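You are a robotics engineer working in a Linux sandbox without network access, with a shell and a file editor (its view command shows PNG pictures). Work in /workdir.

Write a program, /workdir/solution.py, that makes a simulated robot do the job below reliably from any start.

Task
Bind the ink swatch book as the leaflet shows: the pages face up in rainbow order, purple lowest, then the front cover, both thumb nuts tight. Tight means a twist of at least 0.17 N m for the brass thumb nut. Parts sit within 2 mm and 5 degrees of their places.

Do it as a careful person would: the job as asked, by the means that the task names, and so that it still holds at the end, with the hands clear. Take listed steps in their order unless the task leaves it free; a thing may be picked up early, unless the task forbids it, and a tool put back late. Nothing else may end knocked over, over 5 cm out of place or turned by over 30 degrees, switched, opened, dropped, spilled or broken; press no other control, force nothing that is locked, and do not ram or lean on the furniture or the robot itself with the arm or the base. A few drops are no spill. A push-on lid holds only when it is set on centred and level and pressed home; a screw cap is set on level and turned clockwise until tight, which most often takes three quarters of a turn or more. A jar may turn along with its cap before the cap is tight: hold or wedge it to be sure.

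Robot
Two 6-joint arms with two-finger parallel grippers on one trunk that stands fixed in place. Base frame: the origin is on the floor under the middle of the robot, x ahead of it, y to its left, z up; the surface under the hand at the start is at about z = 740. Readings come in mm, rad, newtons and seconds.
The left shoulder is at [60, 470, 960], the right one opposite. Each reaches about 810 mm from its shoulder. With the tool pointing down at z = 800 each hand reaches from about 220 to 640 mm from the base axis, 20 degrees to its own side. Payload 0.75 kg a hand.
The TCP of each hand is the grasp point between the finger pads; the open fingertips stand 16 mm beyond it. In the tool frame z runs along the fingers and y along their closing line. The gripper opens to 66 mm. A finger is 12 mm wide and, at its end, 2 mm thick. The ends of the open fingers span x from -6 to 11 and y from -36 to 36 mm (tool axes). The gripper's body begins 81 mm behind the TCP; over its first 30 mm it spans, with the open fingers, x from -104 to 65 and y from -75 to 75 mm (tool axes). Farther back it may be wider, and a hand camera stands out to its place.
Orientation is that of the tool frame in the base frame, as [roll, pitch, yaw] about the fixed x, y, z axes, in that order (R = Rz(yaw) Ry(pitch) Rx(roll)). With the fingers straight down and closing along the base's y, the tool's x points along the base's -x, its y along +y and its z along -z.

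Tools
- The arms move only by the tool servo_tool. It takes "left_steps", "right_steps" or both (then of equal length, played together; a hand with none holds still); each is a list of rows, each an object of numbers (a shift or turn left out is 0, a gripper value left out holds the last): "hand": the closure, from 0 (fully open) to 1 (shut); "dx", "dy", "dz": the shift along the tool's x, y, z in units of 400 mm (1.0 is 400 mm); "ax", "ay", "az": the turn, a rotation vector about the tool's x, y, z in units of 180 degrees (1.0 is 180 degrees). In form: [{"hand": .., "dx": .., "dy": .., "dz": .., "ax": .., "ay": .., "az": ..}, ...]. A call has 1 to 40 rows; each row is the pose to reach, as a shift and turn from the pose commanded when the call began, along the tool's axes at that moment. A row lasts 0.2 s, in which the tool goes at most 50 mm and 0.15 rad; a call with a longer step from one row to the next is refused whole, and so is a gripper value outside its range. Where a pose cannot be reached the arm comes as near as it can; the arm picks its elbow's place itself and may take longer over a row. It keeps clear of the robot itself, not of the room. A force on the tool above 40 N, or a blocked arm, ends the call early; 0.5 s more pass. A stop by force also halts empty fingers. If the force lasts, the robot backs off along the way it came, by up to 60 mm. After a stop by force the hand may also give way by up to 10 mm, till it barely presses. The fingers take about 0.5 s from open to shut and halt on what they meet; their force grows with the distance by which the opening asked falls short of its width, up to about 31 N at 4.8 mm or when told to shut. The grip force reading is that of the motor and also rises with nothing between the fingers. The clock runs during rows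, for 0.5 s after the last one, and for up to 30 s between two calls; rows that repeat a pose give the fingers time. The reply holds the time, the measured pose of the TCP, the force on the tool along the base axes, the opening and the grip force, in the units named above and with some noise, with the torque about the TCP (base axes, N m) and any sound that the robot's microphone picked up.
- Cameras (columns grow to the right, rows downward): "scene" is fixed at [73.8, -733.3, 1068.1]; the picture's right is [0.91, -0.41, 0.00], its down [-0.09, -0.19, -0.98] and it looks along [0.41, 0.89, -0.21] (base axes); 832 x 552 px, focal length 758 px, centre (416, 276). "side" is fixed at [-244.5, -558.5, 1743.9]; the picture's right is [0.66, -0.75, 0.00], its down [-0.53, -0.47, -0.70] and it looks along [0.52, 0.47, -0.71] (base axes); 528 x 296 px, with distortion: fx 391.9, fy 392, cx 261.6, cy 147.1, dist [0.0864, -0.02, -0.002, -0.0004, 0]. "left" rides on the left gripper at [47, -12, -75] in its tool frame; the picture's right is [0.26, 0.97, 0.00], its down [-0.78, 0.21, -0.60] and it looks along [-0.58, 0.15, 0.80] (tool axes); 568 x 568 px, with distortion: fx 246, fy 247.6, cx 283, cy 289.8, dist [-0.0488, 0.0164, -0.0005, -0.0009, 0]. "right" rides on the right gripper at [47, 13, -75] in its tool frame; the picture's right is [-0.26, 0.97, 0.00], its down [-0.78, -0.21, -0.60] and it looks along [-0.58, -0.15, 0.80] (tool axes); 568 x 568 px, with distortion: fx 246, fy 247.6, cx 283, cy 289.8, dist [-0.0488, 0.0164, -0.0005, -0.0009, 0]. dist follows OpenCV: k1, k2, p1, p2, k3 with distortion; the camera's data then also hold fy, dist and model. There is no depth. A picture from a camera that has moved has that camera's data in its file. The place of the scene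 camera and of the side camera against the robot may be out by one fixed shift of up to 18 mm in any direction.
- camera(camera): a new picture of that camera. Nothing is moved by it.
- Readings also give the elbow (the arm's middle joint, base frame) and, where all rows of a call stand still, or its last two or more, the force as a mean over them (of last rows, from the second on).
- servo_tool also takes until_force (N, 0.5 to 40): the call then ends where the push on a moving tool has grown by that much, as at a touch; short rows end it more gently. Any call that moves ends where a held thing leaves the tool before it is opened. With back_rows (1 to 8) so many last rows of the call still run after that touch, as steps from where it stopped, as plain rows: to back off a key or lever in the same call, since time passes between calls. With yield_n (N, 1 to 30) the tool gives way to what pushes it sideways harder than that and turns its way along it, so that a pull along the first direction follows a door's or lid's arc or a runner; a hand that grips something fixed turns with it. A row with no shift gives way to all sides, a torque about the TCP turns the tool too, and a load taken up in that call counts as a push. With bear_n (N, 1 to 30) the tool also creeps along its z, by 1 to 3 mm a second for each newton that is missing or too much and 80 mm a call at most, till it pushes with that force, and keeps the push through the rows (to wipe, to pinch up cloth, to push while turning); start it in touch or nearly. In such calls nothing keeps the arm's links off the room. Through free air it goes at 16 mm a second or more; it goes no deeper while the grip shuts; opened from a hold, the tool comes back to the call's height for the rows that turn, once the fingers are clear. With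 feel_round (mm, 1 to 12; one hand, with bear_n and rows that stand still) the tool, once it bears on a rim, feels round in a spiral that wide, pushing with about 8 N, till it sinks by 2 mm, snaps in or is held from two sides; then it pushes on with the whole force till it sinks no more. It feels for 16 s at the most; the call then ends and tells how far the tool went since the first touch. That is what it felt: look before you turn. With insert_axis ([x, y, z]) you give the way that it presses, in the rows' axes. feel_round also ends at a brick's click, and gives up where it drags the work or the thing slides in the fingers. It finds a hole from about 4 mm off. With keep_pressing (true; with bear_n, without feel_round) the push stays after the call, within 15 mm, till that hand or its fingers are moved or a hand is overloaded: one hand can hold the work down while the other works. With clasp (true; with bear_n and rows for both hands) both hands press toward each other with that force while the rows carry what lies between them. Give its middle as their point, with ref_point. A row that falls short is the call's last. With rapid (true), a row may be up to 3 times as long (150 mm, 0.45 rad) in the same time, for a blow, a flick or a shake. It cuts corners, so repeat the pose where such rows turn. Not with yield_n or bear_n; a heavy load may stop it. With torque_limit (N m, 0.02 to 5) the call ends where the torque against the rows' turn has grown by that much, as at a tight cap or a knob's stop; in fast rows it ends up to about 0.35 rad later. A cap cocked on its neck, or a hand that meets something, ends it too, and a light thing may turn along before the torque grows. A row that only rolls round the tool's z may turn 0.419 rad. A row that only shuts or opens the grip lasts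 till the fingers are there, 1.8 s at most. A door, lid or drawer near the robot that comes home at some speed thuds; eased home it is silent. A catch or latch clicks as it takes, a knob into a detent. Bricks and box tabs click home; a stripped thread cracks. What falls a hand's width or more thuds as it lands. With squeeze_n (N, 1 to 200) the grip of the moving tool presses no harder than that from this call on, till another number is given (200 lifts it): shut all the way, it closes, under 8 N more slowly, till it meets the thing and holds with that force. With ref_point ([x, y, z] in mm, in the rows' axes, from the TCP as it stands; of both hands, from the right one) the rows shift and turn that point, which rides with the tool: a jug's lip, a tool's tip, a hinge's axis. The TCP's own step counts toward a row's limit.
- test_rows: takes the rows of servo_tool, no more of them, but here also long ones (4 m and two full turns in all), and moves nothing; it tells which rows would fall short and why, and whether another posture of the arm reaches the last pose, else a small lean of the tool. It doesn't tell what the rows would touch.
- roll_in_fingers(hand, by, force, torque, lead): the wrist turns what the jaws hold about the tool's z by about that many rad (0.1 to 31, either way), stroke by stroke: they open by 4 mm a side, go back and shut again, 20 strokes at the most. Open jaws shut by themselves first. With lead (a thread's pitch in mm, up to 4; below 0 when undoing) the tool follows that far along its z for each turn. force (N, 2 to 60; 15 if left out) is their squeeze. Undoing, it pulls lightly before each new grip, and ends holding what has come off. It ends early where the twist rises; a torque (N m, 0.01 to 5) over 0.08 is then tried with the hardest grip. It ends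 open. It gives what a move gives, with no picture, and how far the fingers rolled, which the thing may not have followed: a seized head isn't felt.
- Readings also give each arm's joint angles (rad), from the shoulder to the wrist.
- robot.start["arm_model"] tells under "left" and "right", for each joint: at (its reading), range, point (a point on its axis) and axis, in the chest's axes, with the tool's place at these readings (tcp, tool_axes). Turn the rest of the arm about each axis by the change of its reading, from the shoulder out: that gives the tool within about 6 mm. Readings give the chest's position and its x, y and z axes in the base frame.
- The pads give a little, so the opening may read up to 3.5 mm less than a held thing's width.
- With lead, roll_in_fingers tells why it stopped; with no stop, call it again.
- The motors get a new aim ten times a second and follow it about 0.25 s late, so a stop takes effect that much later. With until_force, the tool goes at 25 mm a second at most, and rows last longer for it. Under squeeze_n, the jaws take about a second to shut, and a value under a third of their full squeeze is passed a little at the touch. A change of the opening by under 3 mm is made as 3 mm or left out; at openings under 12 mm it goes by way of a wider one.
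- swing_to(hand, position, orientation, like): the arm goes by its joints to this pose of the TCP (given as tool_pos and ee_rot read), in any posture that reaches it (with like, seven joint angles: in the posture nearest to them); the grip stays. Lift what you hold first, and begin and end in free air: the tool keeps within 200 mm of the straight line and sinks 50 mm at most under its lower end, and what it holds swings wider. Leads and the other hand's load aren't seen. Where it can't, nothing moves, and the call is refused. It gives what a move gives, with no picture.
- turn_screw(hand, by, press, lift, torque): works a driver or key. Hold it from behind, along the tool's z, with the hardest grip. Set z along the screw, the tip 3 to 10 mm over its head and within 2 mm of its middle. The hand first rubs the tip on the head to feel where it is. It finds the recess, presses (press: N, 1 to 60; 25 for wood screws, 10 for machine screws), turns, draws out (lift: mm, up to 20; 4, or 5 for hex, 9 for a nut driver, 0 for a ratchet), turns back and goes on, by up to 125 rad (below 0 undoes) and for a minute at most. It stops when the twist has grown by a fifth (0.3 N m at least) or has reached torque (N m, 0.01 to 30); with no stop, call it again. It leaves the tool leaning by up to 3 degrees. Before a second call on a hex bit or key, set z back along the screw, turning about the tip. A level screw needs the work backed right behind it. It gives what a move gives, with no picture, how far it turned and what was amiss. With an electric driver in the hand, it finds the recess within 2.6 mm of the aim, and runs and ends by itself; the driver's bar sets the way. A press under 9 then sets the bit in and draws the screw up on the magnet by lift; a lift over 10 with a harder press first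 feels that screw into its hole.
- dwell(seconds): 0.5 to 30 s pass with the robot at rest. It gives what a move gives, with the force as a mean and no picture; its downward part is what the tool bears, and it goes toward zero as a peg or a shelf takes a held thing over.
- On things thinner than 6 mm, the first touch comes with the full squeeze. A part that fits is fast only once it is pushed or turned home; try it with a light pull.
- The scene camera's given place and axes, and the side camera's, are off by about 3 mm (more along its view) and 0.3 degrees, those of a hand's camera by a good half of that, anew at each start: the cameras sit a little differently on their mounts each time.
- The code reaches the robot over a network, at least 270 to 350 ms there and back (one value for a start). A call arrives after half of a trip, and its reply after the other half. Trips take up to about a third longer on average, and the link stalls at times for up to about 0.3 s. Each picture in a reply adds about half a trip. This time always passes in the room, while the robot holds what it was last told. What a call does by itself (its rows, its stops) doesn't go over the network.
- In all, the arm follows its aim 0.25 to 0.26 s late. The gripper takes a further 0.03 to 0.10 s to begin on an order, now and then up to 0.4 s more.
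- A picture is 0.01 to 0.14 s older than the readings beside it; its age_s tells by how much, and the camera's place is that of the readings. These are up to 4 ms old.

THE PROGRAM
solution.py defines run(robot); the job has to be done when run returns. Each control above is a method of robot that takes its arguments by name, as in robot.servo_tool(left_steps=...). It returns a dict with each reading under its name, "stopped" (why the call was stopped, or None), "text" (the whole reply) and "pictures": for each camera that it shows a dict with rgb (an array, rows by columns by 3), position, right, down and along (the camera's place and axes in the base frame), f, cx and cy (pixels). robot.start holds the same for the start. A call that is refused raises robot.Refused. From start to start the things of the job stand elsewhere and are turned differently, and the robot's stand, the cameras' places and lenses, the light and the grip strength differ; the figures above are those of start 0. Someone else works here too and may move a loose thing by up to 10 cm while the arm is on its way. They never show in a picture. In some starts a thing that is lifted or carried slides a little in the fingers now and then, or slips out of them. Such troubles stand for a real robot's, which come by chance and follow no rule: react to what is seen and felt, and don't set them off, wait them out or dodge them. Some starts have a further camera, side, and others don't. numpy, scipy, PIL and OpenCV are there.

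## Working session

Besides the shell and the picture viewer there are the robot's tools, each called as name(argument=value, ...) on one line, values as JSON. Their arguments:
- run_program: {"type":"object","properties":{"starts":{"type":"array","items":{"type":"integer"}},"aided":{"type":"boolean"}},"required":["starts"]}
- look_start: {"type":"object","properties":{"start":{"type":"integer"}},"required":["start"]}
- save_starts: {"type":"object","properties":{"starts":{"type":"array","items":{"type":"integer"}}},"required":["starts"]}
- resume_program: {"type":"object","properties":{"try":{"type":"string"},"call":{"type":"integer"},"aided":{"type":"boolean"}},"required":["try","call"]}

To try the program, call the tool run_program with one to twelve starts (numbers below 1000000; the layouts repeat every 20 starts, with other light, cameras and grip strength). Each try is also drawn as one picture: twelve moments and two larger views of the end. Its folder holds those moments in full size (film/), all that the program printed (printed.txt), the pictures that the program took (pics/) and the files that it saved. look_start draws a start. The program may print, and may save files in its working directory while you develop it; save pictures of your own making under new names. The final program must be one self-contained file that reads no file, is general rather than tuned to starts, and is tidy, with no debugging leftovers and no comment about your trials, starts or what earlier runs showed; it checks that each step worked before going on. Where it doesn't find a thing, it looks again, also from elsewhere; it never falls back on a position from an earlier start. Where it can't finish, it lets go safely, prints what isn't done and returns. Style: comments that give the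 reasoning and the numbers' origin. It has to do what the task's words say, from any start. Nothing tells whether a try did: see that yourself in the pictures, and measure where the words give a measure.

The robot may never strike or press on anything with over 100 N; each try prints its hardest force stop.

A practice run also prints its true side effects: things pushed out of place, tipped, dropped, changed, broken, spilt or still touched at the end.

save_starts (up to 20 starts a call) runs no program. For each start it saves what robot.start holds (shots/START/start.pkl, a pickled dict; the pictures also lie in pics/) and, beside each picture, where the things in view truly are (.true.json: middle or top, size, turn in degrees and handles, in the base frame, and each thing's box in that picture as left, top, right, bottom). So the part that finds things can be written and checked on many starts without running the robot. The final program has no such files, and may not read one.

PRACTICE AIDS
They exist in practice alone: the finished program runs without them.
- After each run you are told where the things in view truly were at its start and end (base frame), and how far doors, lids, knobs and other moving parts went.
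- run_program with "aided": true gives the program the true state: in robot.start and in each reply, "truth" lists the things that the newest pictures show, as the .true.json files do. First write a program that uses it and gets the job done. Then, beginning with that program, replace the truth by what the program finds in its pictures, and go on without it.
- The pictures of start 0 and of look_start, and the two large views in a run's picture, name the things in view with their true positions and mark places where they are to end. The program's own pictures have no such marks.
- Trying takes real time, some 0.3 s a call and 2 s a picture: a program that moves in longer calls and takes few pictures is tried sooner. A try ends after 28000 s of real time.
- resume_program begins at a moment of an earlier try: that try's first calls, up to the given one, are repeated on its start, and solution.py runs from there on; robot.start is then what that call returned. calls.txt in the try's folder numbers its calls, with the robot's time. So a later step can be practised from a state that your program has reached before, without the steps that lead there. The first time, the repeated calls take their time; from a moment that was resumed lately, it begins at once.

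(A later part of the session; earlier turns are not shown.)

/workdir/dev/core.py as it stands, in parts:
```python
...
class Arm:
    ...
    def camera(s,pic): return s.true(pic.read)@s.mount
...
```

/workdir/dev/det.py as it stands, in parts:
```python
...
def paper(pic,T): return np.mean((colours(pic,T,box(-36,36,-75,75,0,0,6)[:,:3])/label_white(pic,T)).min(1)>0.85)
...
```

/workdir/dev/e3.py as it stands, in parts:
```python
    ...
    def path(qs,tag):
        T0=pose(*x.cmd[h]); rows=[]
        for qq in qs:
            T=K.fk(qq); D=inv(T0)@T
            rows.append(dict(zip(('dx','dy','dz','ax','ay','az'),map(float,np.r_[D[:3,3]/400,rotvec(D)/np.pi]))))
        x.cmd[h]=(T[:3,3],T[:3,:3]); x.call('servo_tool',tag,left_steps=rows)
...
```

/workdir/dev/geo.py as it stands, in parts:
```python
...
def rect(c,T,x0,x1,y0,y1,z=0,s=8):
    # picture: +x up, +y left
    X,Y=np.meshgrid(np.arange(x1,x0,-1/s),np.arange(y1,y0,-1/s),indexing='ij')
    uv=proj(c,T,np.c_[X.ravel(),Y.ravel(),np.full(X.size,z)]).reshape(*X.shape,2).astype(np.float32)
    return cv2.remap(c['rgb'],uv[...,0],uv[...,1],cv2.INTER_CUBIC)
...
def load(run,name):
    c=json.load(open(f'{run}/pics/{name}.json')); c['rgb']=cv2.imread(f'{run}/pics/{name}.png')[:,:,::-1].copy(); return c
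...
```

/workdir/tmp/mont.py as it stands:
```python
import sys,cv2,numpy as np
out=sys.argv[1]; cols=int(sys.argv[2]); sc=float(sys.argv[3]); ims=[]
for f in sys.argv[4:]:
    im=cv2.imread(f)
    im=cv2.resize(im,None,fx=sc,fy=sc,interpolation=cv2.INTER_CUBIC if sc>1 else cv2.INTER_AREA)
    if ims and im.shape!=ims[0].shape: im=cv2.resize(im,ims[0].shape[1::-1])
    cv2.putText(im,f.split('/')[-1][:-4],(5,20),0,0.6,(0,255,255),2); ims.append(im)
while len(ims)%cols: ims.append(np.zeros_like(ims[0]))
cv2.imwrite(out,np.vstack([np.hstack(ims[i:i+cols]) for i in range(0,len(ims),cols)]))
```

```bash
cd /workdir; cat > dev/a_vision.py <<'E'
"""Bind the ink swatch book: thread six pages and the cover on the posts, then screw on both nuts.

The hand cameras do all the measuring. Edge models of the parts are fitted to their pictures, and
the same fits calibrate the arms, whose readings are some degrees and millimetres off.
Units are mm, rad, N and N m; a pose is a 4 x 4 matrix.
"""
from itertools import product

import cv2
import numpy as np
from scipy.spatial.transform import Rotation

# ------------------------------------------------------------------------------------- the parts
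# Sizes are measured from close pictures of the parts. Each frame lies in the middle of the part's
# top face, z up; for pages and book, x points to the bound edge and y runs along it.
ORDER = ('purple', 'blue', 'green', 'yellow', 'orange', 'red', 'cover')  # bottom to top
TAB = dict(zip(ORDER, (-52.5, -31.5, -10.5, 10.5, 31.5, 52.5, None)))    # y of the 18 x 8 index tab
TINT = dict(zip(ORDER, ((.48, .31, .61), (.25, .38, .65), (.42, .53, .27), (.94, .78, .24),
                        (.89, .50, .19), (.73, .25, .23), (.61, .48, .34))))  # RGB over label white
HALF_X, HALF_Y, THICK = 24., 63., 3.
HOLES = np.array([(14., 40., 0.), (14., -40., 0.)])
HOLE_R, POST_R, POST_H = 3.6, 2.8, 34.
LABEL = (-20.2, 4., -50., 50.)
NUT_R, NUT_H, NUT_GRIP_H, BORE_R = 12.3, 14., 9., 3.
PAGE_TOP, BOOK_TOP = 13., 15.  # over the board: a page on its rest, the back cover in its cradle
BOARD_Z = 750.                 # a 10 mm board on the 740 mm table; a first guess only
UP = np.array([0., 0., 1.])
DEG = np.pi / 180


# -------------------------------------------------------------------------------------- geometry
def pose(p=(0, 0, 0), R=np.eye(3)):
    T = np.eye(4)
    T[:3, :3], T[:3, 3] = R, p
    return T


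def rot(v):
    return cv2.Rodrigues(np.array(v, float))[0]


def rotvec(T):
    return cv2.Rodrigues(T[:3, :3].copy())[0].ravel()


def axes(x, y, z):
    """The rotation nearest to three rounded axes."""
    return Rotation.from_matrix(np.array([x, y, z]).T).as_matrix()


def inv(T):
    return pose(-T[:3, :3].T @ T[:3, 3], T[:3, :3].T)


def apply(T, P):
    return np.asarray(P, float) @ T[:3, :3].T + T[:3, 3]


def twist(v):
    return pose(v[:3], rot(v[3:]))


def gap(A, B):
    """The shift and turn, in base axes, from pose B to pose A."""
    return np.r_[(A - B)[:3, 3], rotvec(A[:3, :3] @ B[:3, :3].T)]


def norm(v):
    return np.linalg.norm(v, axis=-1)


def unit(v):
    return np.asarray(v, float) / (norm(v)[..., None] + 1e-12)


def raised(T, dz):
    return pose(UP * dz) @ T


def flat(p, yaw=0.):
    return pose(p, rot(UP * yaw))


def yaw_of(T):
    return np.arctan2(T[1, 0], T[0, 0])


def tilt_of(T):
    return np.arccos(np.clip(T[2, 2], -1, 1))


# -------------------------------------------------------------------------------------- pictures
class Picture:
    def __init__(self, shot):
        # A slight blur takes out the grain without moving edges.
        self.img = cv2.GaussianBlur(np.asarray(shot['rgb'], np.float32), (0, 0), 0.6)
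        self.f = np.array([shot['f'], shot.get('fy', shot['f'])])
        self.c = np.array([shot['cx'], shot['cy']])
        self.dist = np.array(shot.get('dist', np.zeros(5)), float)
        self.given = pose(shot['position'], axes(shot['right'], shot['down'], shot['along']))
        self.free = np.ones(self.img.shape[:2], np.float32)  # 0 where the fingers block the view

    def project(self, P):
        """Pixels of points in the camera's frame; far outside for those it cannot see."""
        ahead = P[..., 2] > 5
        z = np.where(ahead, P[..., 2], 1.)
        x, y = P[..., 0] / z, P[..., 1] / z
        r2 = x * x + y * y
        k1, k2, p1, p2, k3 = self.dist
        g = 1 + r2 * (k1 + r2 * (k2 + r2 * k3))
        uv = np.stack([x * g + 2 * p1 * x * y + p2 * (r2 + 2 * x * x),
                       y * g + 2 * p2 * x * y + p1 * (r2 + 2 * y * y)], -1)
        return np.where((ahead & (r2 < 4))[..., None], uv * self.f + self.c, -1000.)

    def rays(self, uv):
        K = np.array([[self.f[0], 0, self.c[0]], [0, self.f[1], self.c[1]], [0, 0, 1]])
        xy = cv2.undistortPoints(np.array(uv, float).reshape(-1, 1, 2), K, self.dist)[:, 0]
        return np.c_[xy, np.ones(len(xy))]

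    def on_plane(self, camera, uv, z):
        """Where the rays through these pixels meet a level plane."""
        d = self.rays(uv) @ camera[:3, :3].T
        return camera[:3, 3] + d * ((z - camera[2, 3]) / np.minimum(d[:, 2:], -1e-3))

    def sample(self, uv, img=None):
        grid = np.asarray(uv, np.float32).reshape(len(uv), -1, 2)
        out = cv2.remap(self.img if img is None else img, grid, None, cv2.INTER_LINEAR)
        return out[:, 0] if uv.ndim == 2 else out

    def shows(self, uv):
        return self.sample(uv, self.free) > 0.99

    def colours(self, T, P):
        uv = self.project(apply(T, P))
        return self.sample(uv)[self.shows(uv)]

    def mask_fingers(self, mount, opening):
        """Casts every other ray through the two tapered fingers, grown by a millimetre."""
        h, w = self.free.shape
        d = self.rays(np.mgrid[:w:2, :h:2].T) @ mount[:3, :3].T
        hit = np.zeros(len(d), bool)
        for back in np.arange(0., 78., 2.):
            reach = (TIP[2] + 1 - back - mount[2, 3]) / np.maximum(d[:, 2:], 1e-3)
            x, y = (mount[:2, 3] + d[:, :2] * reach).T
            side = np.abs(y) - opening / 2
            hit |= ((np.abs(x - TIP[0]) < TIP_HALF + 0.7 + 0.22 * back)
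                    & (side > -0.7) & (side < 3.6 + 0.45 * back))
        hit = (hit | (d[:, 2] < 0.25)).reshape(-1, (w + 1) // 2).astype(np.uint8)
        self.free = 1. - np.float32(cv2.dilate(cv2.resize(hit, (w, h)), np.ones((3, 3))))


# ----------------------------------------------------------------------------------- edge models
# A model has one row per edge point: place, tangent, direction into the part, kind of contrast.
# RIM is a top edge that only shows where the side face under it is turned away from the camera.
ANY, RIM, WHITE, DARK, BLACK = range(5)
TIP, TIP_HALF = np.array([3.35, 0., 16.]), 4.75  # middle and half width of the fingers' ends


def line(a, b, kind, inward=None, step=2.5):
    a, b = np.array(a, float), np.array(b, float)
    length, along = norm(b - a), unit(b - a)
    at = np.linspace(1.5, length - 1.5, max(2, int(length / step)))  # corners are blurred
    rest = np.r_[along, np.cross(UP, along) if inward is None else inward, kind]
    return np.c_[a + at[:, None] * along, np.tile(rest, (len(at), 1))]


def ring(middle, radius, kind, n=16):
    a = np.arange(n) * 2 * np.pi / n
    out = np.c_[np.cos(a), np.sin(a), np.zeros(n)]
    return np.c_[middle + radius * out, np.cross(UP, out), -out, np.full(n, kind)]


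def box(x0, x1, y0, y1, kind, step=2.5):
    c = [(x0, y0, 0), (x1, y0, 0), (x1, y1, 0), (x0, y1, 0)]
    return np.vstack([line(c[i - 1], c[i], kind, step=step) for i in range(4)])


def facing(E, eye):
    """Which of these edges have their outside toward the eye."""
    return ((eye - E[:, :3]) * E[:, 6:9]).sum(1) < 0


def finger_edges():
    """The open fingers' outline: ends 66 mm apart, flanks that widen by 0.2 mm per mm."""
    return np.vstack([edge for s in (-1, 1) for edge in (
        line((-1.4, 33 * s, 16), (8.1, 33 * s, 16), BLACK, (0, 0, -1), 1.2),
        line((-1.4, 33 * s, 16), (-9., 33 * s, -20), BLACK, (1, 0, 0)),
        line((8.1, 35.9 * s, 16), (13.4, 44.5 * s, -8), BLACK, (-1, 0, 0)))])


def page_edges(name='cover'):
    rim = box(-HALF_X, HALF_X, -HALF_Y, HALF_Y, RIM)
    if TAB[name] is not None:
        rim = rim[(rim[:, 0] > 0.1 - HALF_X) | (np.abs(rim[:, 1] - TAB[name]) > 11)]
    return np.vstack([rim, box(*LABEL, WHITE)] + [ring(hole, HOLE_R, DARK) for hole in HOLES])


def post_edges(eye, foot, hole):
    """The flanks and far rim of a post, from the height foot up to its 1 mm chamfer."""
    side = np.cross(UP, unit((eye - hole) * (1, 1, 0)))
    top = ring(hole + UP * (POST_H - 1), POST_R, ANY)
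    return np.vstack([top[~facing(top, eye)]] + [
        line(hole + s * POST_R * side + UP * foot, hole + s * POST_R * side + UP * POST_H, ANY,
             -s * side, 1.5) for s in (-1, 1)])


def book_edges(eye):
    """The bare back cover, dark against the flush corners of its cradle, and its posts."""
    rim = box(-HALF_X, HALF_X, -HALF_Y, HALF_Y, RIM)
    rim[(np.abs(rim[:, 0]) > 12) & (np.abs(rim[:, 1]) > 52), 9] = DARK
    return np.vstack([rim] + [post_edges(eye, 0., hole) for hole in HOLES])


def nut_edges(eye):
    low = ring(-UP * NUT_GRIP_H, NUT_R, ANY, 36)
    return np.vstack([ring(UP * 0, NUT_R, ANY, 36), ring(UP * 0, BORE_R, ANY, 12), low[facing(low, eye)]])


def contrast(outside, inside, kind):
    step = inside - outside
    return np.select([kind == WHITE, kind == DARK, kind == BLACK],
                     [1.7 * (inside.min(-1) - outside.min(-1)), -step.sum(-1) / 1.7,
                      outside.max(-1) - inside.max(-1)], norm(step))


def find_edges(pic, T, E, reach):
    """Looks up to reach pixels across each model edge for the contrast that belongs there."""
    uv = pic.project(apply(T, E[:, :3]))
    along = unit(pic.project(apply(T, E[:, :3] + 0.2 * E[:, 3:6])) - uv)
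    across = along[:, ::-1] * (-1, 1)
    inward = pic.project(apply(T, E[:, :3] + 0.2 * E[:, 6:9])) - uv
    across *= np.where((inward * across).sum(1) < 0, -1, 1)[:, None]
    at = np.arange(-reach - 1.5, reach + 1.6, 0.5)
    grid = uv[:, None] + at[:, None] * across[:, None]
    profile = sum(pic.sample(grid + k * along[:, None]) for k in (-1, 0, 1)) / 3
    G = contrast(profile[:, :-2], profile[:, 2:], E[:, 9:])
    light = profile.max(2)  # the fingers stay under 105 of 255 in any light
    G *= (E[:, 9:] != BLACK) | (np.c_[light[:, 5:], light[:, -3:]] < 105)
    peaks = G[:, 1:-1] * (G[:, 1:-1] >= G[:, :-2]) * (G[:, 1:-1] > G[:, 2:])
    k = np.argmax(peaks * np.exp(-0.5 * (at[2:-2] / reach) ** 2), 1)
    rows = np.arange(len(E))
    a, b, c = (G[rows, k + i] for i in range(3))
    offset = at[k + 2] + 0.25 * np.clip((a - c) / np.minimum(a - 2 * b + c, -1e-6), -1, 1)
    eye = inv(T)[:3, 3]
    seen = pic.shows(grid[:, [0, len(at) // 2, -1]]).all(1)
    seen &= (E[:, 9] != RIM) | (((eye - E[:, :3]) * E[:, 6:9]).sum(1) > -0.08 * eye[2])
    weight = np.minimum(b / 20, 1) * (seen & (peaks[rows, k] > 5))  # 5 grey levels is just grain
    return uv + offset[:, None] * across, across, weight, seen


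class Fit:
    """The pose T (model to camera) that lays a model's edges on the picture's.

    The search narrows in each round, and far hits count less and less. sigma says how far the
    pose may stray from the guess, along and about the model's axes.
    """
    FREE = (1e3, 1e3, 1e3, .15, .15, 1.)

    def __init__(self, pic, guess, E, reaches=(7, 5, 3, 2, 2), sigma=FREE):
        T, prior = guess, np.diag(np.array(sigma) ** -2.)

        def miss(T):
            return ((hit - pic.project(apply(T, E[:, :3]))) * across).sum(1)

        for reach in reaches:
            hit, across, weight, seen = find_edges(pic, T, E, reach)
            for _ in range(3):
                r = miss(T)
                J = np.stack([(r - miss(T @ twist(e))) / e.sum()
                              for e in np.diag([.01] * 3 + [1e-4] * 3)], 1)
                w = 4 * weight / (1 + (4 * r / reach) ** 2) ** 2  # a clear edge is good to 0.5 px
                w *= np.abs(J).max(1) < 1e5
                back = inv(T) @ guess
                H = J.T @ (J * w[:, None]) + prior
                T = T @ twist(np.linalg.solve(H, J.T @ (w * r) + prior @ np.r_[back[:3, 3], rotvec(back)]))
        self.T, self.cov = T, np.linalg.inv(H)
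        self.matched = (weight > 0) & (np.abs(miss(T)) < 0.8)
        self.seen = seen.sum()
        self.share = self.matched.sum() / max(self.seen, 1)


def sweep(pic, T, E, shifts, width):
    """How well a model fits at each of many shifts, by the contrast width mm to either side."""
    uv = [pic.project(apply(T, shifts[:, None] + E[:, :3] + s * width * E[:, 6:9])) for s in (-1, 1)]
    score = np.clip(contrast(pic.sample(uv[0]), pic.sample(uv[1]), E[:, 9]) / 25, -1, 1)
    return (score * pic.shows(uv[0]) * pic.shows(uv[1])).mean(1)


def lattice(*ranges):
    return np.array(list(product(*ranges)), float)


# ----------------------------------------------------------------------------- finding the parts
MARGIN = np.r_[lattice((-14, -4, 6), (-56.5, 56.5), [0]), lattice([14], range(-28, 29, 14), [0])]


def blobs(mask, smallest):
    contours, tree = cv2.findContours(np.uint8(mask), cv2.RETR_CCOMP, cv2.CHAIN_APPROX_SIMPLE)
    return [cv2.convexHull(c)[:, 0].astype(np.float32) for i, c in enumerate(contours)
            if tree[0, i, 3] < 0 and cv2.contourArea(c) > smallest]


def corners(hull):
    """Drops a hull's least corners until four are left; None unless they keep most of its area."""
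    P = hull
    while len(P) > 4:
        a, b = np.roll(P, 1, 0) - P, np.roll(P, -1, 0) - P
        P = np.delete(P, np.argmin(np.abs(a[:, 0] * b[:, 1] - a[:, 1] * b[:, 0])), 0)
    return P if len(P) == 4 and cv2.contourArea(P) > 0.85 * cv2.contourArea(hull) else None


def label_guesses(pic, camera, level):
    """Page poses from white 24 x 100 patches in a plain margin, best first, for any brightness."""
    white, guesses = pic.img.min(2), []
    for threshold in range(60, 250, 15):
        for quad in map(corners, blobs(white > threshold, 100)):
            if quad is None:
                continue
            P = pic.on_plane(camera, quad, level)
            sides = np.roll(P, -1, 0) - P
            short, long = sorted([(sides[0] - sides[2]) / 2, (sides[1] - sides[3]) / 2], key=norm)
            aspect = norm(long) / max(norm(short), 1)
            if not (70 < norm(long) < 150 and 2.8 < aspect < 6.2):
                continue
            middle = camera[:3, 3] + (P.mean(0) - camera[:3, 3]) * 100 / norm(long)
            for s in (1, -1):  # the wide margin tells which way round the page lies
                T = inv(camera) @ flat(middle, np.arctan2(-s * long[0], s * long[1])) @ pose((8.1, 0, 0))
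                margin = pic.sample(pic.project(apply(T, MARGIN)))
                spread = np.median(np.abs(margin[6:] - np.median(margin[:6], 0)).max(1))
                if spread < 35 and np.median(margin.min(1)) < threshold:
                    guesses.append((spread + 10 * abs(aspect - 4.13), T))
    return [T for _, T in sorted(guesses, key=lambda g: g[0])]


def label_white(pic, T):
    c = pic.colours(T, lattice((-17, -8, 1), range(-46, 47, 4), [0]))
    return np.median(c[c.min(1) >= np.percentile(c.min(1), 70)], 0)  # skips the printed leaves


def page_name(pic, fit):
    """Names a well fitted page by its margin's colour; shade matters less than hue."""
    margin = pic.colours(fit.T, MARGIN)
    if fit.share < 0.7 or fit.seen < 100 or len(margin) < 3:
        return None
    error = np.log((np.median(margin, 0) + 1) / label_white(pic, fit.T) / list(TINT.values()))
    error = norm(error - 0.5 * error.mean(1, keepdims=True))
    return ORDER[np.argmin(error)] if error.min() < 0.45 else None


def find_pages(pic, camera, board):
    found, tried = {}, []
    for T in label_guesses(pic, camera, board + PAGE_TOP):
        sight = unit(apply(T, (-8, 0, 0)))
        if (any(norm(sight - unit(apply(f.T, (-8, 0, 0)))) < 0.03 for f in found.values())
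                or sum(norm(sight - s) < 0.02 and T[:3, 0] @ x > 0 for s, x in tried) > 1):
            continue
        tried.append((sight, T[:3, 0]))
        fit = Fit(pic, T, page_edges())
        name = page_name(pic, fit)
        if name is None or abs((camera @ fit.T)[2, 3] - board - 20) > 50:
            continue
        # The leaflet's drawings fit the model too, but they lie on white paper.
        around = pic.colours(fit.T, box(-36, 36, -75, 75, ANY, 6)[:, :3]) / label_white(pic, fit.T)
        if np.mean(around.min(1) > 0.85) < 0.2 and (name not in found or fit.share > found[name].share):
            found[name] = fit
    return found


def track_page(pic, guess, name):
    """Fits a page that should be within about 8 mm of a guess; None if it is not."""
    E = page_edges(name)
    for wide in (False, True):
        if wide:
            shifts = lattice(range(-6, 7, 2), range(-12, 13, 2), range(-6, 7, 3))
            guess = guess @ pose(shifts[np.argmax(sweep(pic, guess, E[::2], shifts, 1.3))])
        fit = Fit(pic, guess, E, (12, 8, 5, 3, 2, 2))
        if page_name(pic, fit) == name:
            return fit
    return None


def track_book(pic, guess, reaches=(7, 5, 3, 2, 2)):
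    fit = Fit(pic, guess, book_edges(inv(guess)[:3, 3]), reaches, (1e3, 1e3, 3., .005, .005, 1.))
    return fit if fit.share > 0.6 and fit.seen > 100 else None


def find_book(pic, camera, board, pages):
    """Sweeps a dark rectangle over the board between the pages; the posts tell its way round."""
    centres = np.array([T[:2, 3] for T in pages])
    spots = lattice(*(np.arange(a, b + 1, 4) for a, b in zip(centres.min(0), centres.max(0))),
                    [board + BOOK_TOP])
    spots = spots[norm(spots[:, None, :2] - centres).min(1) > 45][:30000]
    if not len(spots):
        return None
    rim, guesses = box(-HALF_X, HALF_X, -HALF_Y, HALF_Y, DARK, 10), []
    for yaw in yaw_of(pages[0]) + np.arange(0, 180, 6) * DEG:
        score = sweep(pic, inv(camera) @ flat(UP * 0, yaw), rim, spots @ rot(UP * yaw), 3.)
        guesses.append((score.max(), spots[score.argmax()], yaw))
    fits = [track_book(pic, inv(camera) @ flat(spot, yaw + turn))
            for _, spot, yaw in sorted(guesses, key=lambda g: -g[0])[:3] for turn in (0, np.pi)]
    return max(filter(None, fits), key=lambda f: f.matched.sum(), default=None)


def track_nut(pic, guess, span=6., depth=4.):
    """Fits an upright nut within span mm sideways and depth mm in height of a guess."""
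    E = nut_edges(inv(guess)[:3, 3])
    side = np.arange(-span, span + .1, 0.75)
    shifts = lattice(side, side, np.linspace(-depth, depth, 5))
    guess = guess @ pose(shifts[np.argmax(sweep(pic, guess, E, shifts, 0.8))])
    fit = Fit(pic, guess, E, (3, 2.5, 2, 2), (5., 5., depth, .02, .02, .001))
    top = pic.colours(fit.T, ring(UP * 0, 8., ANY)[:, :3])
    brass = len(top) > 4 and np.median(top[:, 2] / (top[:, 1] + 1)) < 0.55  # wood has more blue
    return fit if brass and fit.share > 0.65 and fit.seen > 30 else None


def find_nuts(pic, camera, board):
    """Brass reflects hardly any blue: fits a nut to each such patch of about its size."""
    blue, found, tried = pic.img[..., 2] / (pic.img[..., :2].mean(2) + 1), [], []
    for threshold in np.arange(0.2, 0.55, 0.08):
        for hull in blobs(blue < threshold, 80):
            P = pic.on_plane(camera, hull, board + NUT_H - 3)
            (x, y), size, _ = cv2.minAreaRect(np.float32(P[:, :2]))
            spot = np.array([x, y, board + NUT_H])
            if 19 < min(size) and max(size) < 42 and all(norm(spot - s) > 4 for s in tried):
                tried.append(spot)
                fit = track_nut(pic, inv(camera) @ pose(spot), depth=2.)
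                if fit and all(norm((fit.T - f.T)[:3, 3]) > 15 for f in found):
                    found.append(fit)
    return found
E
cat > tmp/t_v.py <<'E'
import sys,time,pickle,glob; sys.path.insert(0,'dev')
from geo import load
exec(open('dev/a_vision.py').read())
np.set_printoptions(precision=2,suppress=True,linewidth=200)
LAY=dict(purple=(0,-190),blue=(88,190),green=(-88,-190),yellow=(-88,190),orange=(88,-190),red=(0,190),cover=(92,0))
RL=axes(*np.array([[0.2559,-0.7757,-0.5769],[0.9667,0.2053,0.1527],[0,-0.5968,0.8024]]).T)
M=pose((47.44,-12.65,-77.07),RL)
sv=pickle.load(open('tmp/survey1.pkl','rb'))
for k,(c,T) in enumerate(sv):
    p=Picture(c); t0=time.time(); p.mask_fingers(M,66); t1=time.time(); C=pose((420,135,0))@inv(T)
    pg=find_pages(p,C,750); t2=time.time()
    b=find_book(p,C,750,[pose((420+x,135+y,763)) for x,y in LAY.values()]); t3=time.time(); ns=find_nuts(p,C,750); t4=time.time()
    print(k,C[:3,3].round(0),list(pg),np.diff([t0,t1,t2,t3,t4]))
    if b: print('    book',gap(C@b.T,pose((420,135,765)))*[1,1,1,57,57,57],round(b.share,2),b.seen)
    for n in ns: print('    nut',(C@n.T)[:3,3],round(n.share,2),n.seen)
    if k in(0,4,10): cv2.imwrite(f'tmp/m{k}.png',(p.img[...,::-1]*p.free[...,None]+(1-p.free[...,None])*(p.img[...,::-1]+[0,0,90])).clip(0,255).astype(np.uint8))
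E
python3 tmp/t_v.py; python3 tmp/mont.py tmp/a.png 3 1 tmp/m0.png tmp/m4.png tmp/m10.png
```

```text
0 [ 403.  173. 1030.] ['cover', 'purple', 'orange'] [0.04 0.24 0.97 0.14]
    nut [331.93  94.67 764.14] 0.89 65
    nut [331.57 174.53 763.12] 0.83 64
1 [321. 365. 903.] ['green', 'purple', 'yellow'] [0.04 0.25 0.96 0.14]
    nut [331.78  97.84 765.64] 0.83 65
    nut [331.63 177.03 765.66] 0.94 65
2 [407. 365. 900.] ['cover', 'purple', 'green', 'red', 'orange'] [0.04 0.24 0.94 0.14]
    nut [332.57  98.1  765.62] 0.92 66
3 [495. 363. 900.] ['cover', 'purple', 'blue', 'orange', 'green'] [0.04 0.24 0.97 0.04]
4 [406. 175. 910.] ['purple', 'orange'] [0.05 0.18 0.98 0.04]
    nut [331.89 174.58 763.88] 0.89 64
5 [495. 186. 900.] ['cover', 'orange'] [0.04 0.15 0.98 0.04]
    book [ 47.93   9.51   1.72   0.05  -0.   179.07] 0.61 139
6 [403.  45. 888.] ['purple', 'orange'] [0.04 0.12 0.98 0.01]
7 [316.  35. 881.] ['green'] [0.04 0.12 0.99 0.01]
8 [403. 199. 872.] ['purple', 'cover', 'orange'] [0.04 0.2  0.97 0.04]
9 [319. 176. 895.] ['green', 'purple'] [0.04 0.15 0.95 0.1 ]
    nut [331.73  94.84 764.04] 0.91 65
    nut [331.79 174.65 763.42] 0.94 52
10 [281. 144. 893.] ['orange'] [0.04 0.13 0.94 0.07]
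    nut [331.78  95.28 764.42] 0.91 45
    nut [331.98 175.11 764.17] 0.98 63
11 [291.  96. 892.] ['blue'] [0.04 0.07 0.95 0.13]
    nut [332.02  95.6  763.31] 0.94 63
    nut [331.98 175.48 763.77] 0.95 58
12 [357.  78. 917.] ['yellow', 'red', 'blue'] [0.04 0.18 0.95 0.04]
    nut [331.45  95.2  762.74] 0.84 62
13 [417.  76. 918.] ['blue', 'red'] [0.04 0.1  0.98 0.07]
    nut [331.31  95.04 763.92] 0.98 64
14 [368. 115. 915.] ['cover'] [0.04 0.15 0.96 0.04]
15 [382. 161. 917.] ['orange'] [0.04 0.09 0.97 0.11]
    nut [332.17  95.   764.38] 0.97 64
16 [452. 158. 922.] ['orange', 'green'] [0.04 0.22 1.01 0.04]
    nut [332.13  95.25 764.31] 0.95 65
17 [406. 172. 907.] ['purple', 'orange', 'cover'] [0.05 0.18 1.01 0.04]
    nut [331.73 174.57 763.68] 0.83 64
```

View /workdir/tmp/a.png

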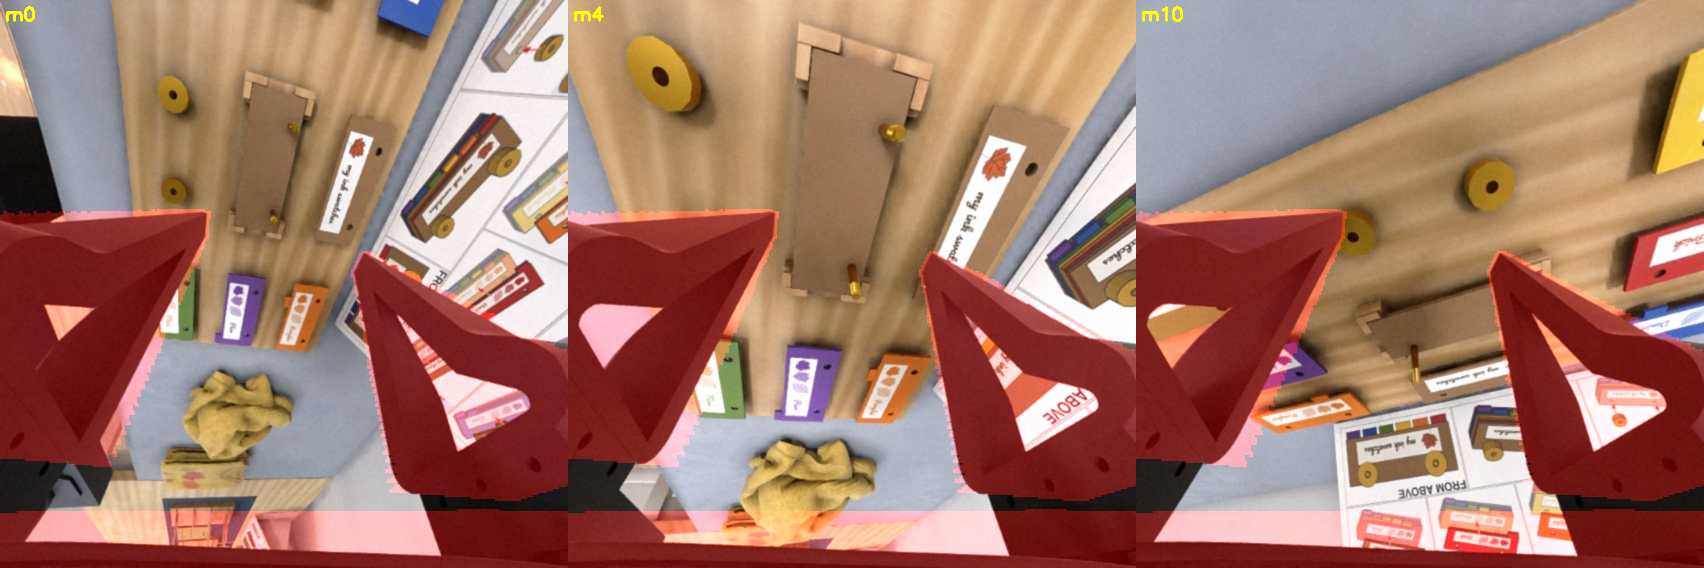

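```bash
cd /workdir; cat > tmp/c.py <<'E'
import sys; sys.path.insert(0,'dev')
from geo import *
sv=pickle.load(open('tmp/survey1.pkl','rb')); ims=[]
for k in(4,15,14):
    c,T=sv[k]; im=rect(c,T,-42,42,-80,80,765,s=6)
    for x in(-30,-24,0,24,30): cv2.line(im,(0,int((42-x)*6)),(12,int((42-x)*6)),(255,0,0),1); cv2.line(im,(948,int((42-x)*6)),(960,int((42-x)*6)),(255,0,0),1)
    for y in range(-70,71,10): cv2.line(im,(int((80-y)*6),0),(int((80-y)*6),12),(255,0,0),1); cv2.line(im,(int((80-y)*6),492),(int((80-y)*6),504),(255,0,0),1)
    ims.append(im)
ims.append(rect(*sv[13],-42,42,-80,80,765,s=6))
cv2.imwrite('tmp/a.png',np.vstack([np.hstack(ims[:2]),np.hstack(ims[2:])])[...,::-1])
E
python3 tmp/c.py
```

```text
(no output)
```

View /workdir/tmp/a.png

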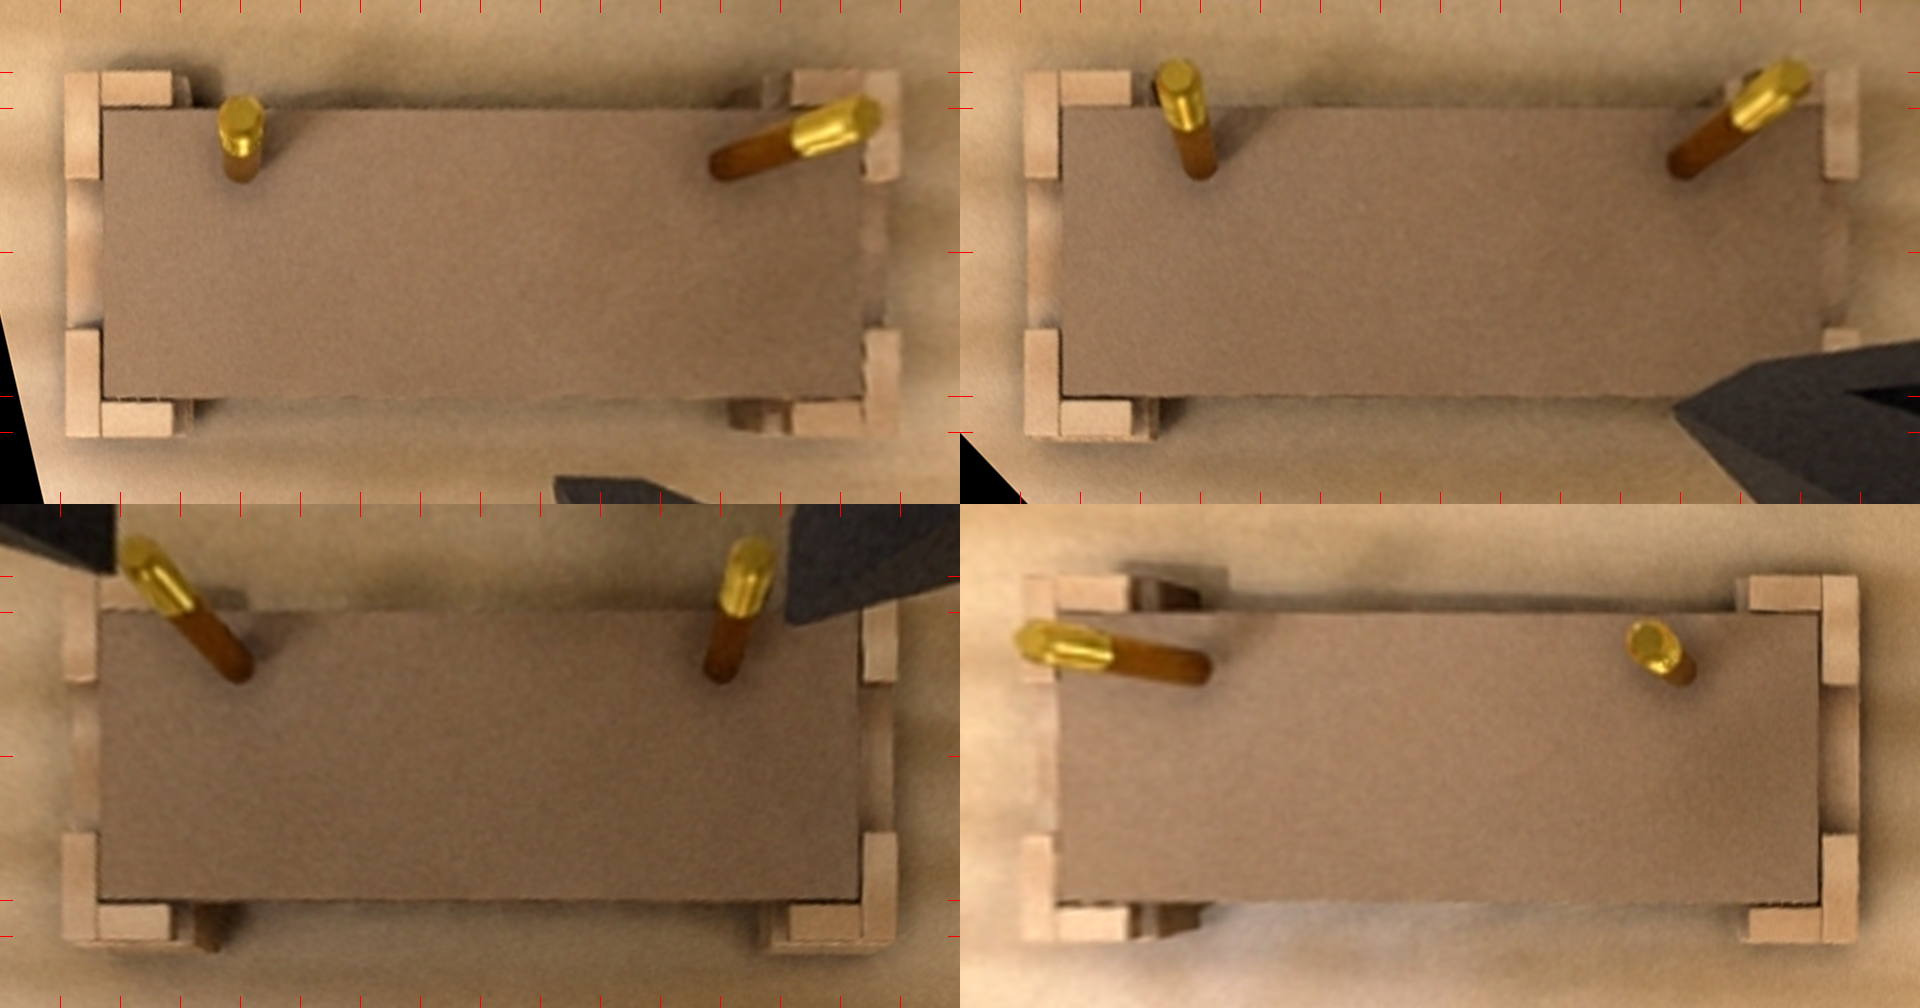

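```bash
cd /workdir; python3 - <<'E'
s=open('dev/a_vision.py').read()
def rep(a,b):
    global s
    assert s.count(a)==1,(s.count(a),a); s=s.replace(a,b)
rep("ANY, RIM, WHITE, DARK, BLACK = range(5)","ANY, RIM, WHITE, DARK, BLACK, BRASS = range(6)")
rep("(d[:, 2] < 0.25)","(d[:, 2] < 0.42)")
rep("top = ring(hole + UP * (POST_H - 1), POST_R, ANY)","top = ring(hole + UP * (POST_H - 1), POST_R, BRASS)")
rep("UP * POST_H, ANY,\n","UP * POST_H, BRASS,\n")
rep('''    """The bare back cover, dark against the flush corners of its cradle, and its posts."""
    rim = box(-HALF_X, HALF_X, -HALF_Y, HALF_Y, RIM)
    rim[(np.abs(rim[:, 0]) > 12) & (np.abs(rim[:, 1]) > 52), 9] = DARK
    return np.vstack([rim] + [post_edges(eye, 0., hole) for hole in HOLES])
''','''    """The posts, and the four pale cradle corners that lie flush round the bare back cover.

    The cover's own rim is left out: it hardly shows against the shaded board.
    """
    corner = np.array([(12.4, 63.5), (24.5, 63.5), (24.5, 51.3), (30.3, 51.3), (30.3, 69.2), (12.4, 69.2)])
    edges = [post_edges(eye, 0., hole) for hole in HOLES]
    for sx, sy in product((1, -1), repeat=2):
        c = np.c_[corner * (sx, sy), np.zeros(6)][::sx * sy]
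        edges += [line(c[i - 1], c[i], WHITE, step=2.) for i in range(6)]
    return np.vstack(edges)
''')
rep('''def contrast(outside, inside, kind):
    step = inside - outside
    return np.select([kind == WHITE, kind == DARK, kind == BLACK],
                     [1.7 * (inside.min(-1) - outside.min(-1)), -step.sum(-1) / 1.7,
                      outside.max(-1) - inside.max(-1)], norm(step))
''','''def blueness(rgb):
    """Under 0.4 for brass, lit or shaded; about 0.6 for the wood and the covers."""
    return rgb[..., 2] / (rgb[..., :2].mean(-1) + 1)


def contrast(outside, inside, kind):
    """The step across an edge, scaled to about grey levels."""
    step = inside - outside
    return np.select([kind == WHITE, kind == DARK, kind == BLACK, kind == BRASS],
                     [1.7 * (inside.min(-1) - outside.min(-1)), -step.sum(-1) / 1.7,
                      outside.max(-1) - inside.max(-1), 150 * (blueness(outside) - blueness(inside))],
                     norm(step))
''')
i=s.index("def find_book"); j=s.index("def track_nut")
s=s[:i]+'''def find_book(pic, camera, board, middle):
    """Sweeps an upright post over the board, then fits the book to pairs of them 80 mm apart."""
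    spots = lattice(range(-160, 161, 2), range(-160, 161, 2), [0])
    origin = inv(camera) @ pose((*middle, board + BOOK_TOP))
    eye = inv(origin)[:3, 3]
    side = 6 * np.cross(UP, unit((eye - spots) * (1, 1, 0)))[:, None]
    axis = spots[:, None] + np.outer(np.linspace(2, POST_H - 2, 7), UP)
    blue = np.where(pic.free > 0, blueness(pic.img), 0)
    left, post, right = (pic.sample(pic.project(apply(origin, axis + s * side)), blue) for s in (-1, 0, 1))
    score = (np.clip(np.minimum(left, right) - post, 0, 0.3) * (post > 0)).mean(1)
    posts = []
    while len(posts) < 6 and score.max() > 0.08:
        posts.append(spots[score.argmax()])
        score[norm(spots - posts[-1]) < 12] = 0
    fits = []
    for a, b in product(posts, repeat=2):
        if abs(norm(a - b) - 80) < 12:
            guess = flat((a + b) / 2, np.arctan2(b[0] - a[0], a[1] - b[1])) @ pose((-HOLES[0, 0], 0, 0))
            fits.append(track_book(pic, origin @ guess))
    return max(filter(None, fits), key=lambda f: f.share, default=None)


'''+s[j:]
i=s.index("def track_book"); j=s.index("def find_book")
s=s[:i]+'''def track_book(pic, guess):
    E = book_edges(inv(guess)[:3, 3])
    shifts = lattice(np.arange(-6, 7, 1.5), np.arange(-6, 7, 1.5), range(-6, 7, 3))
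    guess = guess @ pose(shifts[np.argmax(sweep(pic, guess, E, shifts, 1.3))])
    fit = Fit(pic, guess, E, (4, 3, 2, 2), (1e3, 1e3, 5., .01, .01, 1.))
    return fit if fit.share > 0.65 and fit.seen > 130 else None


'''+s[j:]
rep("    blue, found, tried = pic.img[..., 2] / (pic.img[..., :2].mean(2) + 1), [], []","    blue, found, tried = blueness(pic.img), [], []")
rep("np.median(top[:, 2] / (top[:, 1] + 1)) < 0.55  # wood has more blue","np.median(blueness(top)) < 0.5")
rep("spots = lattice(range(-160, 161, 2), range(-160, 161, 2), [0])","spots = lattice(range(-150, 151, 2), range(-150, 151, 2), [0])")
open('dev/a_vision.py','w').write(s)
E
sed -i 's/b=find_book(p,C,750,\[pose((420+x,135+y,763)) for x,y in LAY.values()\])/b=find_book(p,C,750,(430,120))/; /for n in ns/d' tmp/t_v.py; python3 tmp/t_v.py
```

```text
0 [ 403.  173. 1030.] ['cover', 'purple', 'orange'] [0.04 0.26 0.15 0.14]
    book [-0.36 -0.24  1.79  0.57  0.4   0.11] 0.86 234
1 [321. 365. 903.] ['yellow'] [0.04 0.29 0.13 0.14]
2 [407. 365. 900.] ['cover', 'red'] [0.04 0.29 0.2  0.15]
    book [-0.22  1.98  1.52  0.09  0.01 -0.06] 0.73 206
3 [495. 363. 900.] ['cover', 'blue'] [0.04 0.32 0.27 0.04]
    book [-1.5  -6.95 -3.93 -1.23 -0.02  0.42] 0.83 145
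4 [406. 175. 910.] ['purple', 'orange'] [0.04 0.18 0.37 0.04]
    book [-0.23 -0.11  0.8  -0.02 -0.09  0.15] 0.78 233
5 [495. 186. 900.] ['cover', 'orange'] [0.04 0.15 0.29 0.04]
6 [403.  45. 888.] ['purple', 'orange'] [0.04 0.12 0.53 0.01]
7 [316.  35. 881.] ['green'] [0.04 0.12 0.53 0.01]
8 [403. 199. 872.] ['purple', 'cover', 'orange'] [0.04 0.2  0.29 0.04]
    book [ 0.25  0.    0.01 -0.36  0.3   0.11] 0.72 200
9 [319. 176. 895.] ['green', 'purple'] [0.04 0.15 0.05 0.11]
10 [281. 144. 893.] ['orange'] [0.04 0.13 0.05 0.08]
11 [291.  96. 892.] ['blue'] [0.04 0.07 0.05 0.14]
12 [357.  78. 917.] ['yellow', 'red', 'blue'] [0.04 0.19 0.45 0.04]
13 [417.  76. 918.] ['blue', 'red'] [0.04 0.1  0.28 0.07]
    book [-0.28 -0.33  1.63 -0.14  0.24 -0.24] 0.7 233
14 [368. 115. 915.] ['cover'] [0.04 0.14 0.35 0.04]
    book [-0.23 -0.01  0.78  0.1   0.55 -0.06] 0.78 183
15 [382. 161. 917.] ['orange'] [0.04 0.09 0.27 0.11]
    book [-0.08  0.03  0.75 -0.07  0.12  0.14] 0.74 200
16 [452. 158. 922.] ['orange', 'green'] [0.04 0.21 0.28 0.04]
    book [0.25 0.09 0.93 0.27 0.57 0.11] 0.7 221
17 [406. 172. 907.] ['purple', 'orange', 'cover'] [0.04 0.17 0.35 0.04]
    book [-0.05 -0.16  0.76  0.12  0.01  0.26] 0.7 233
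```

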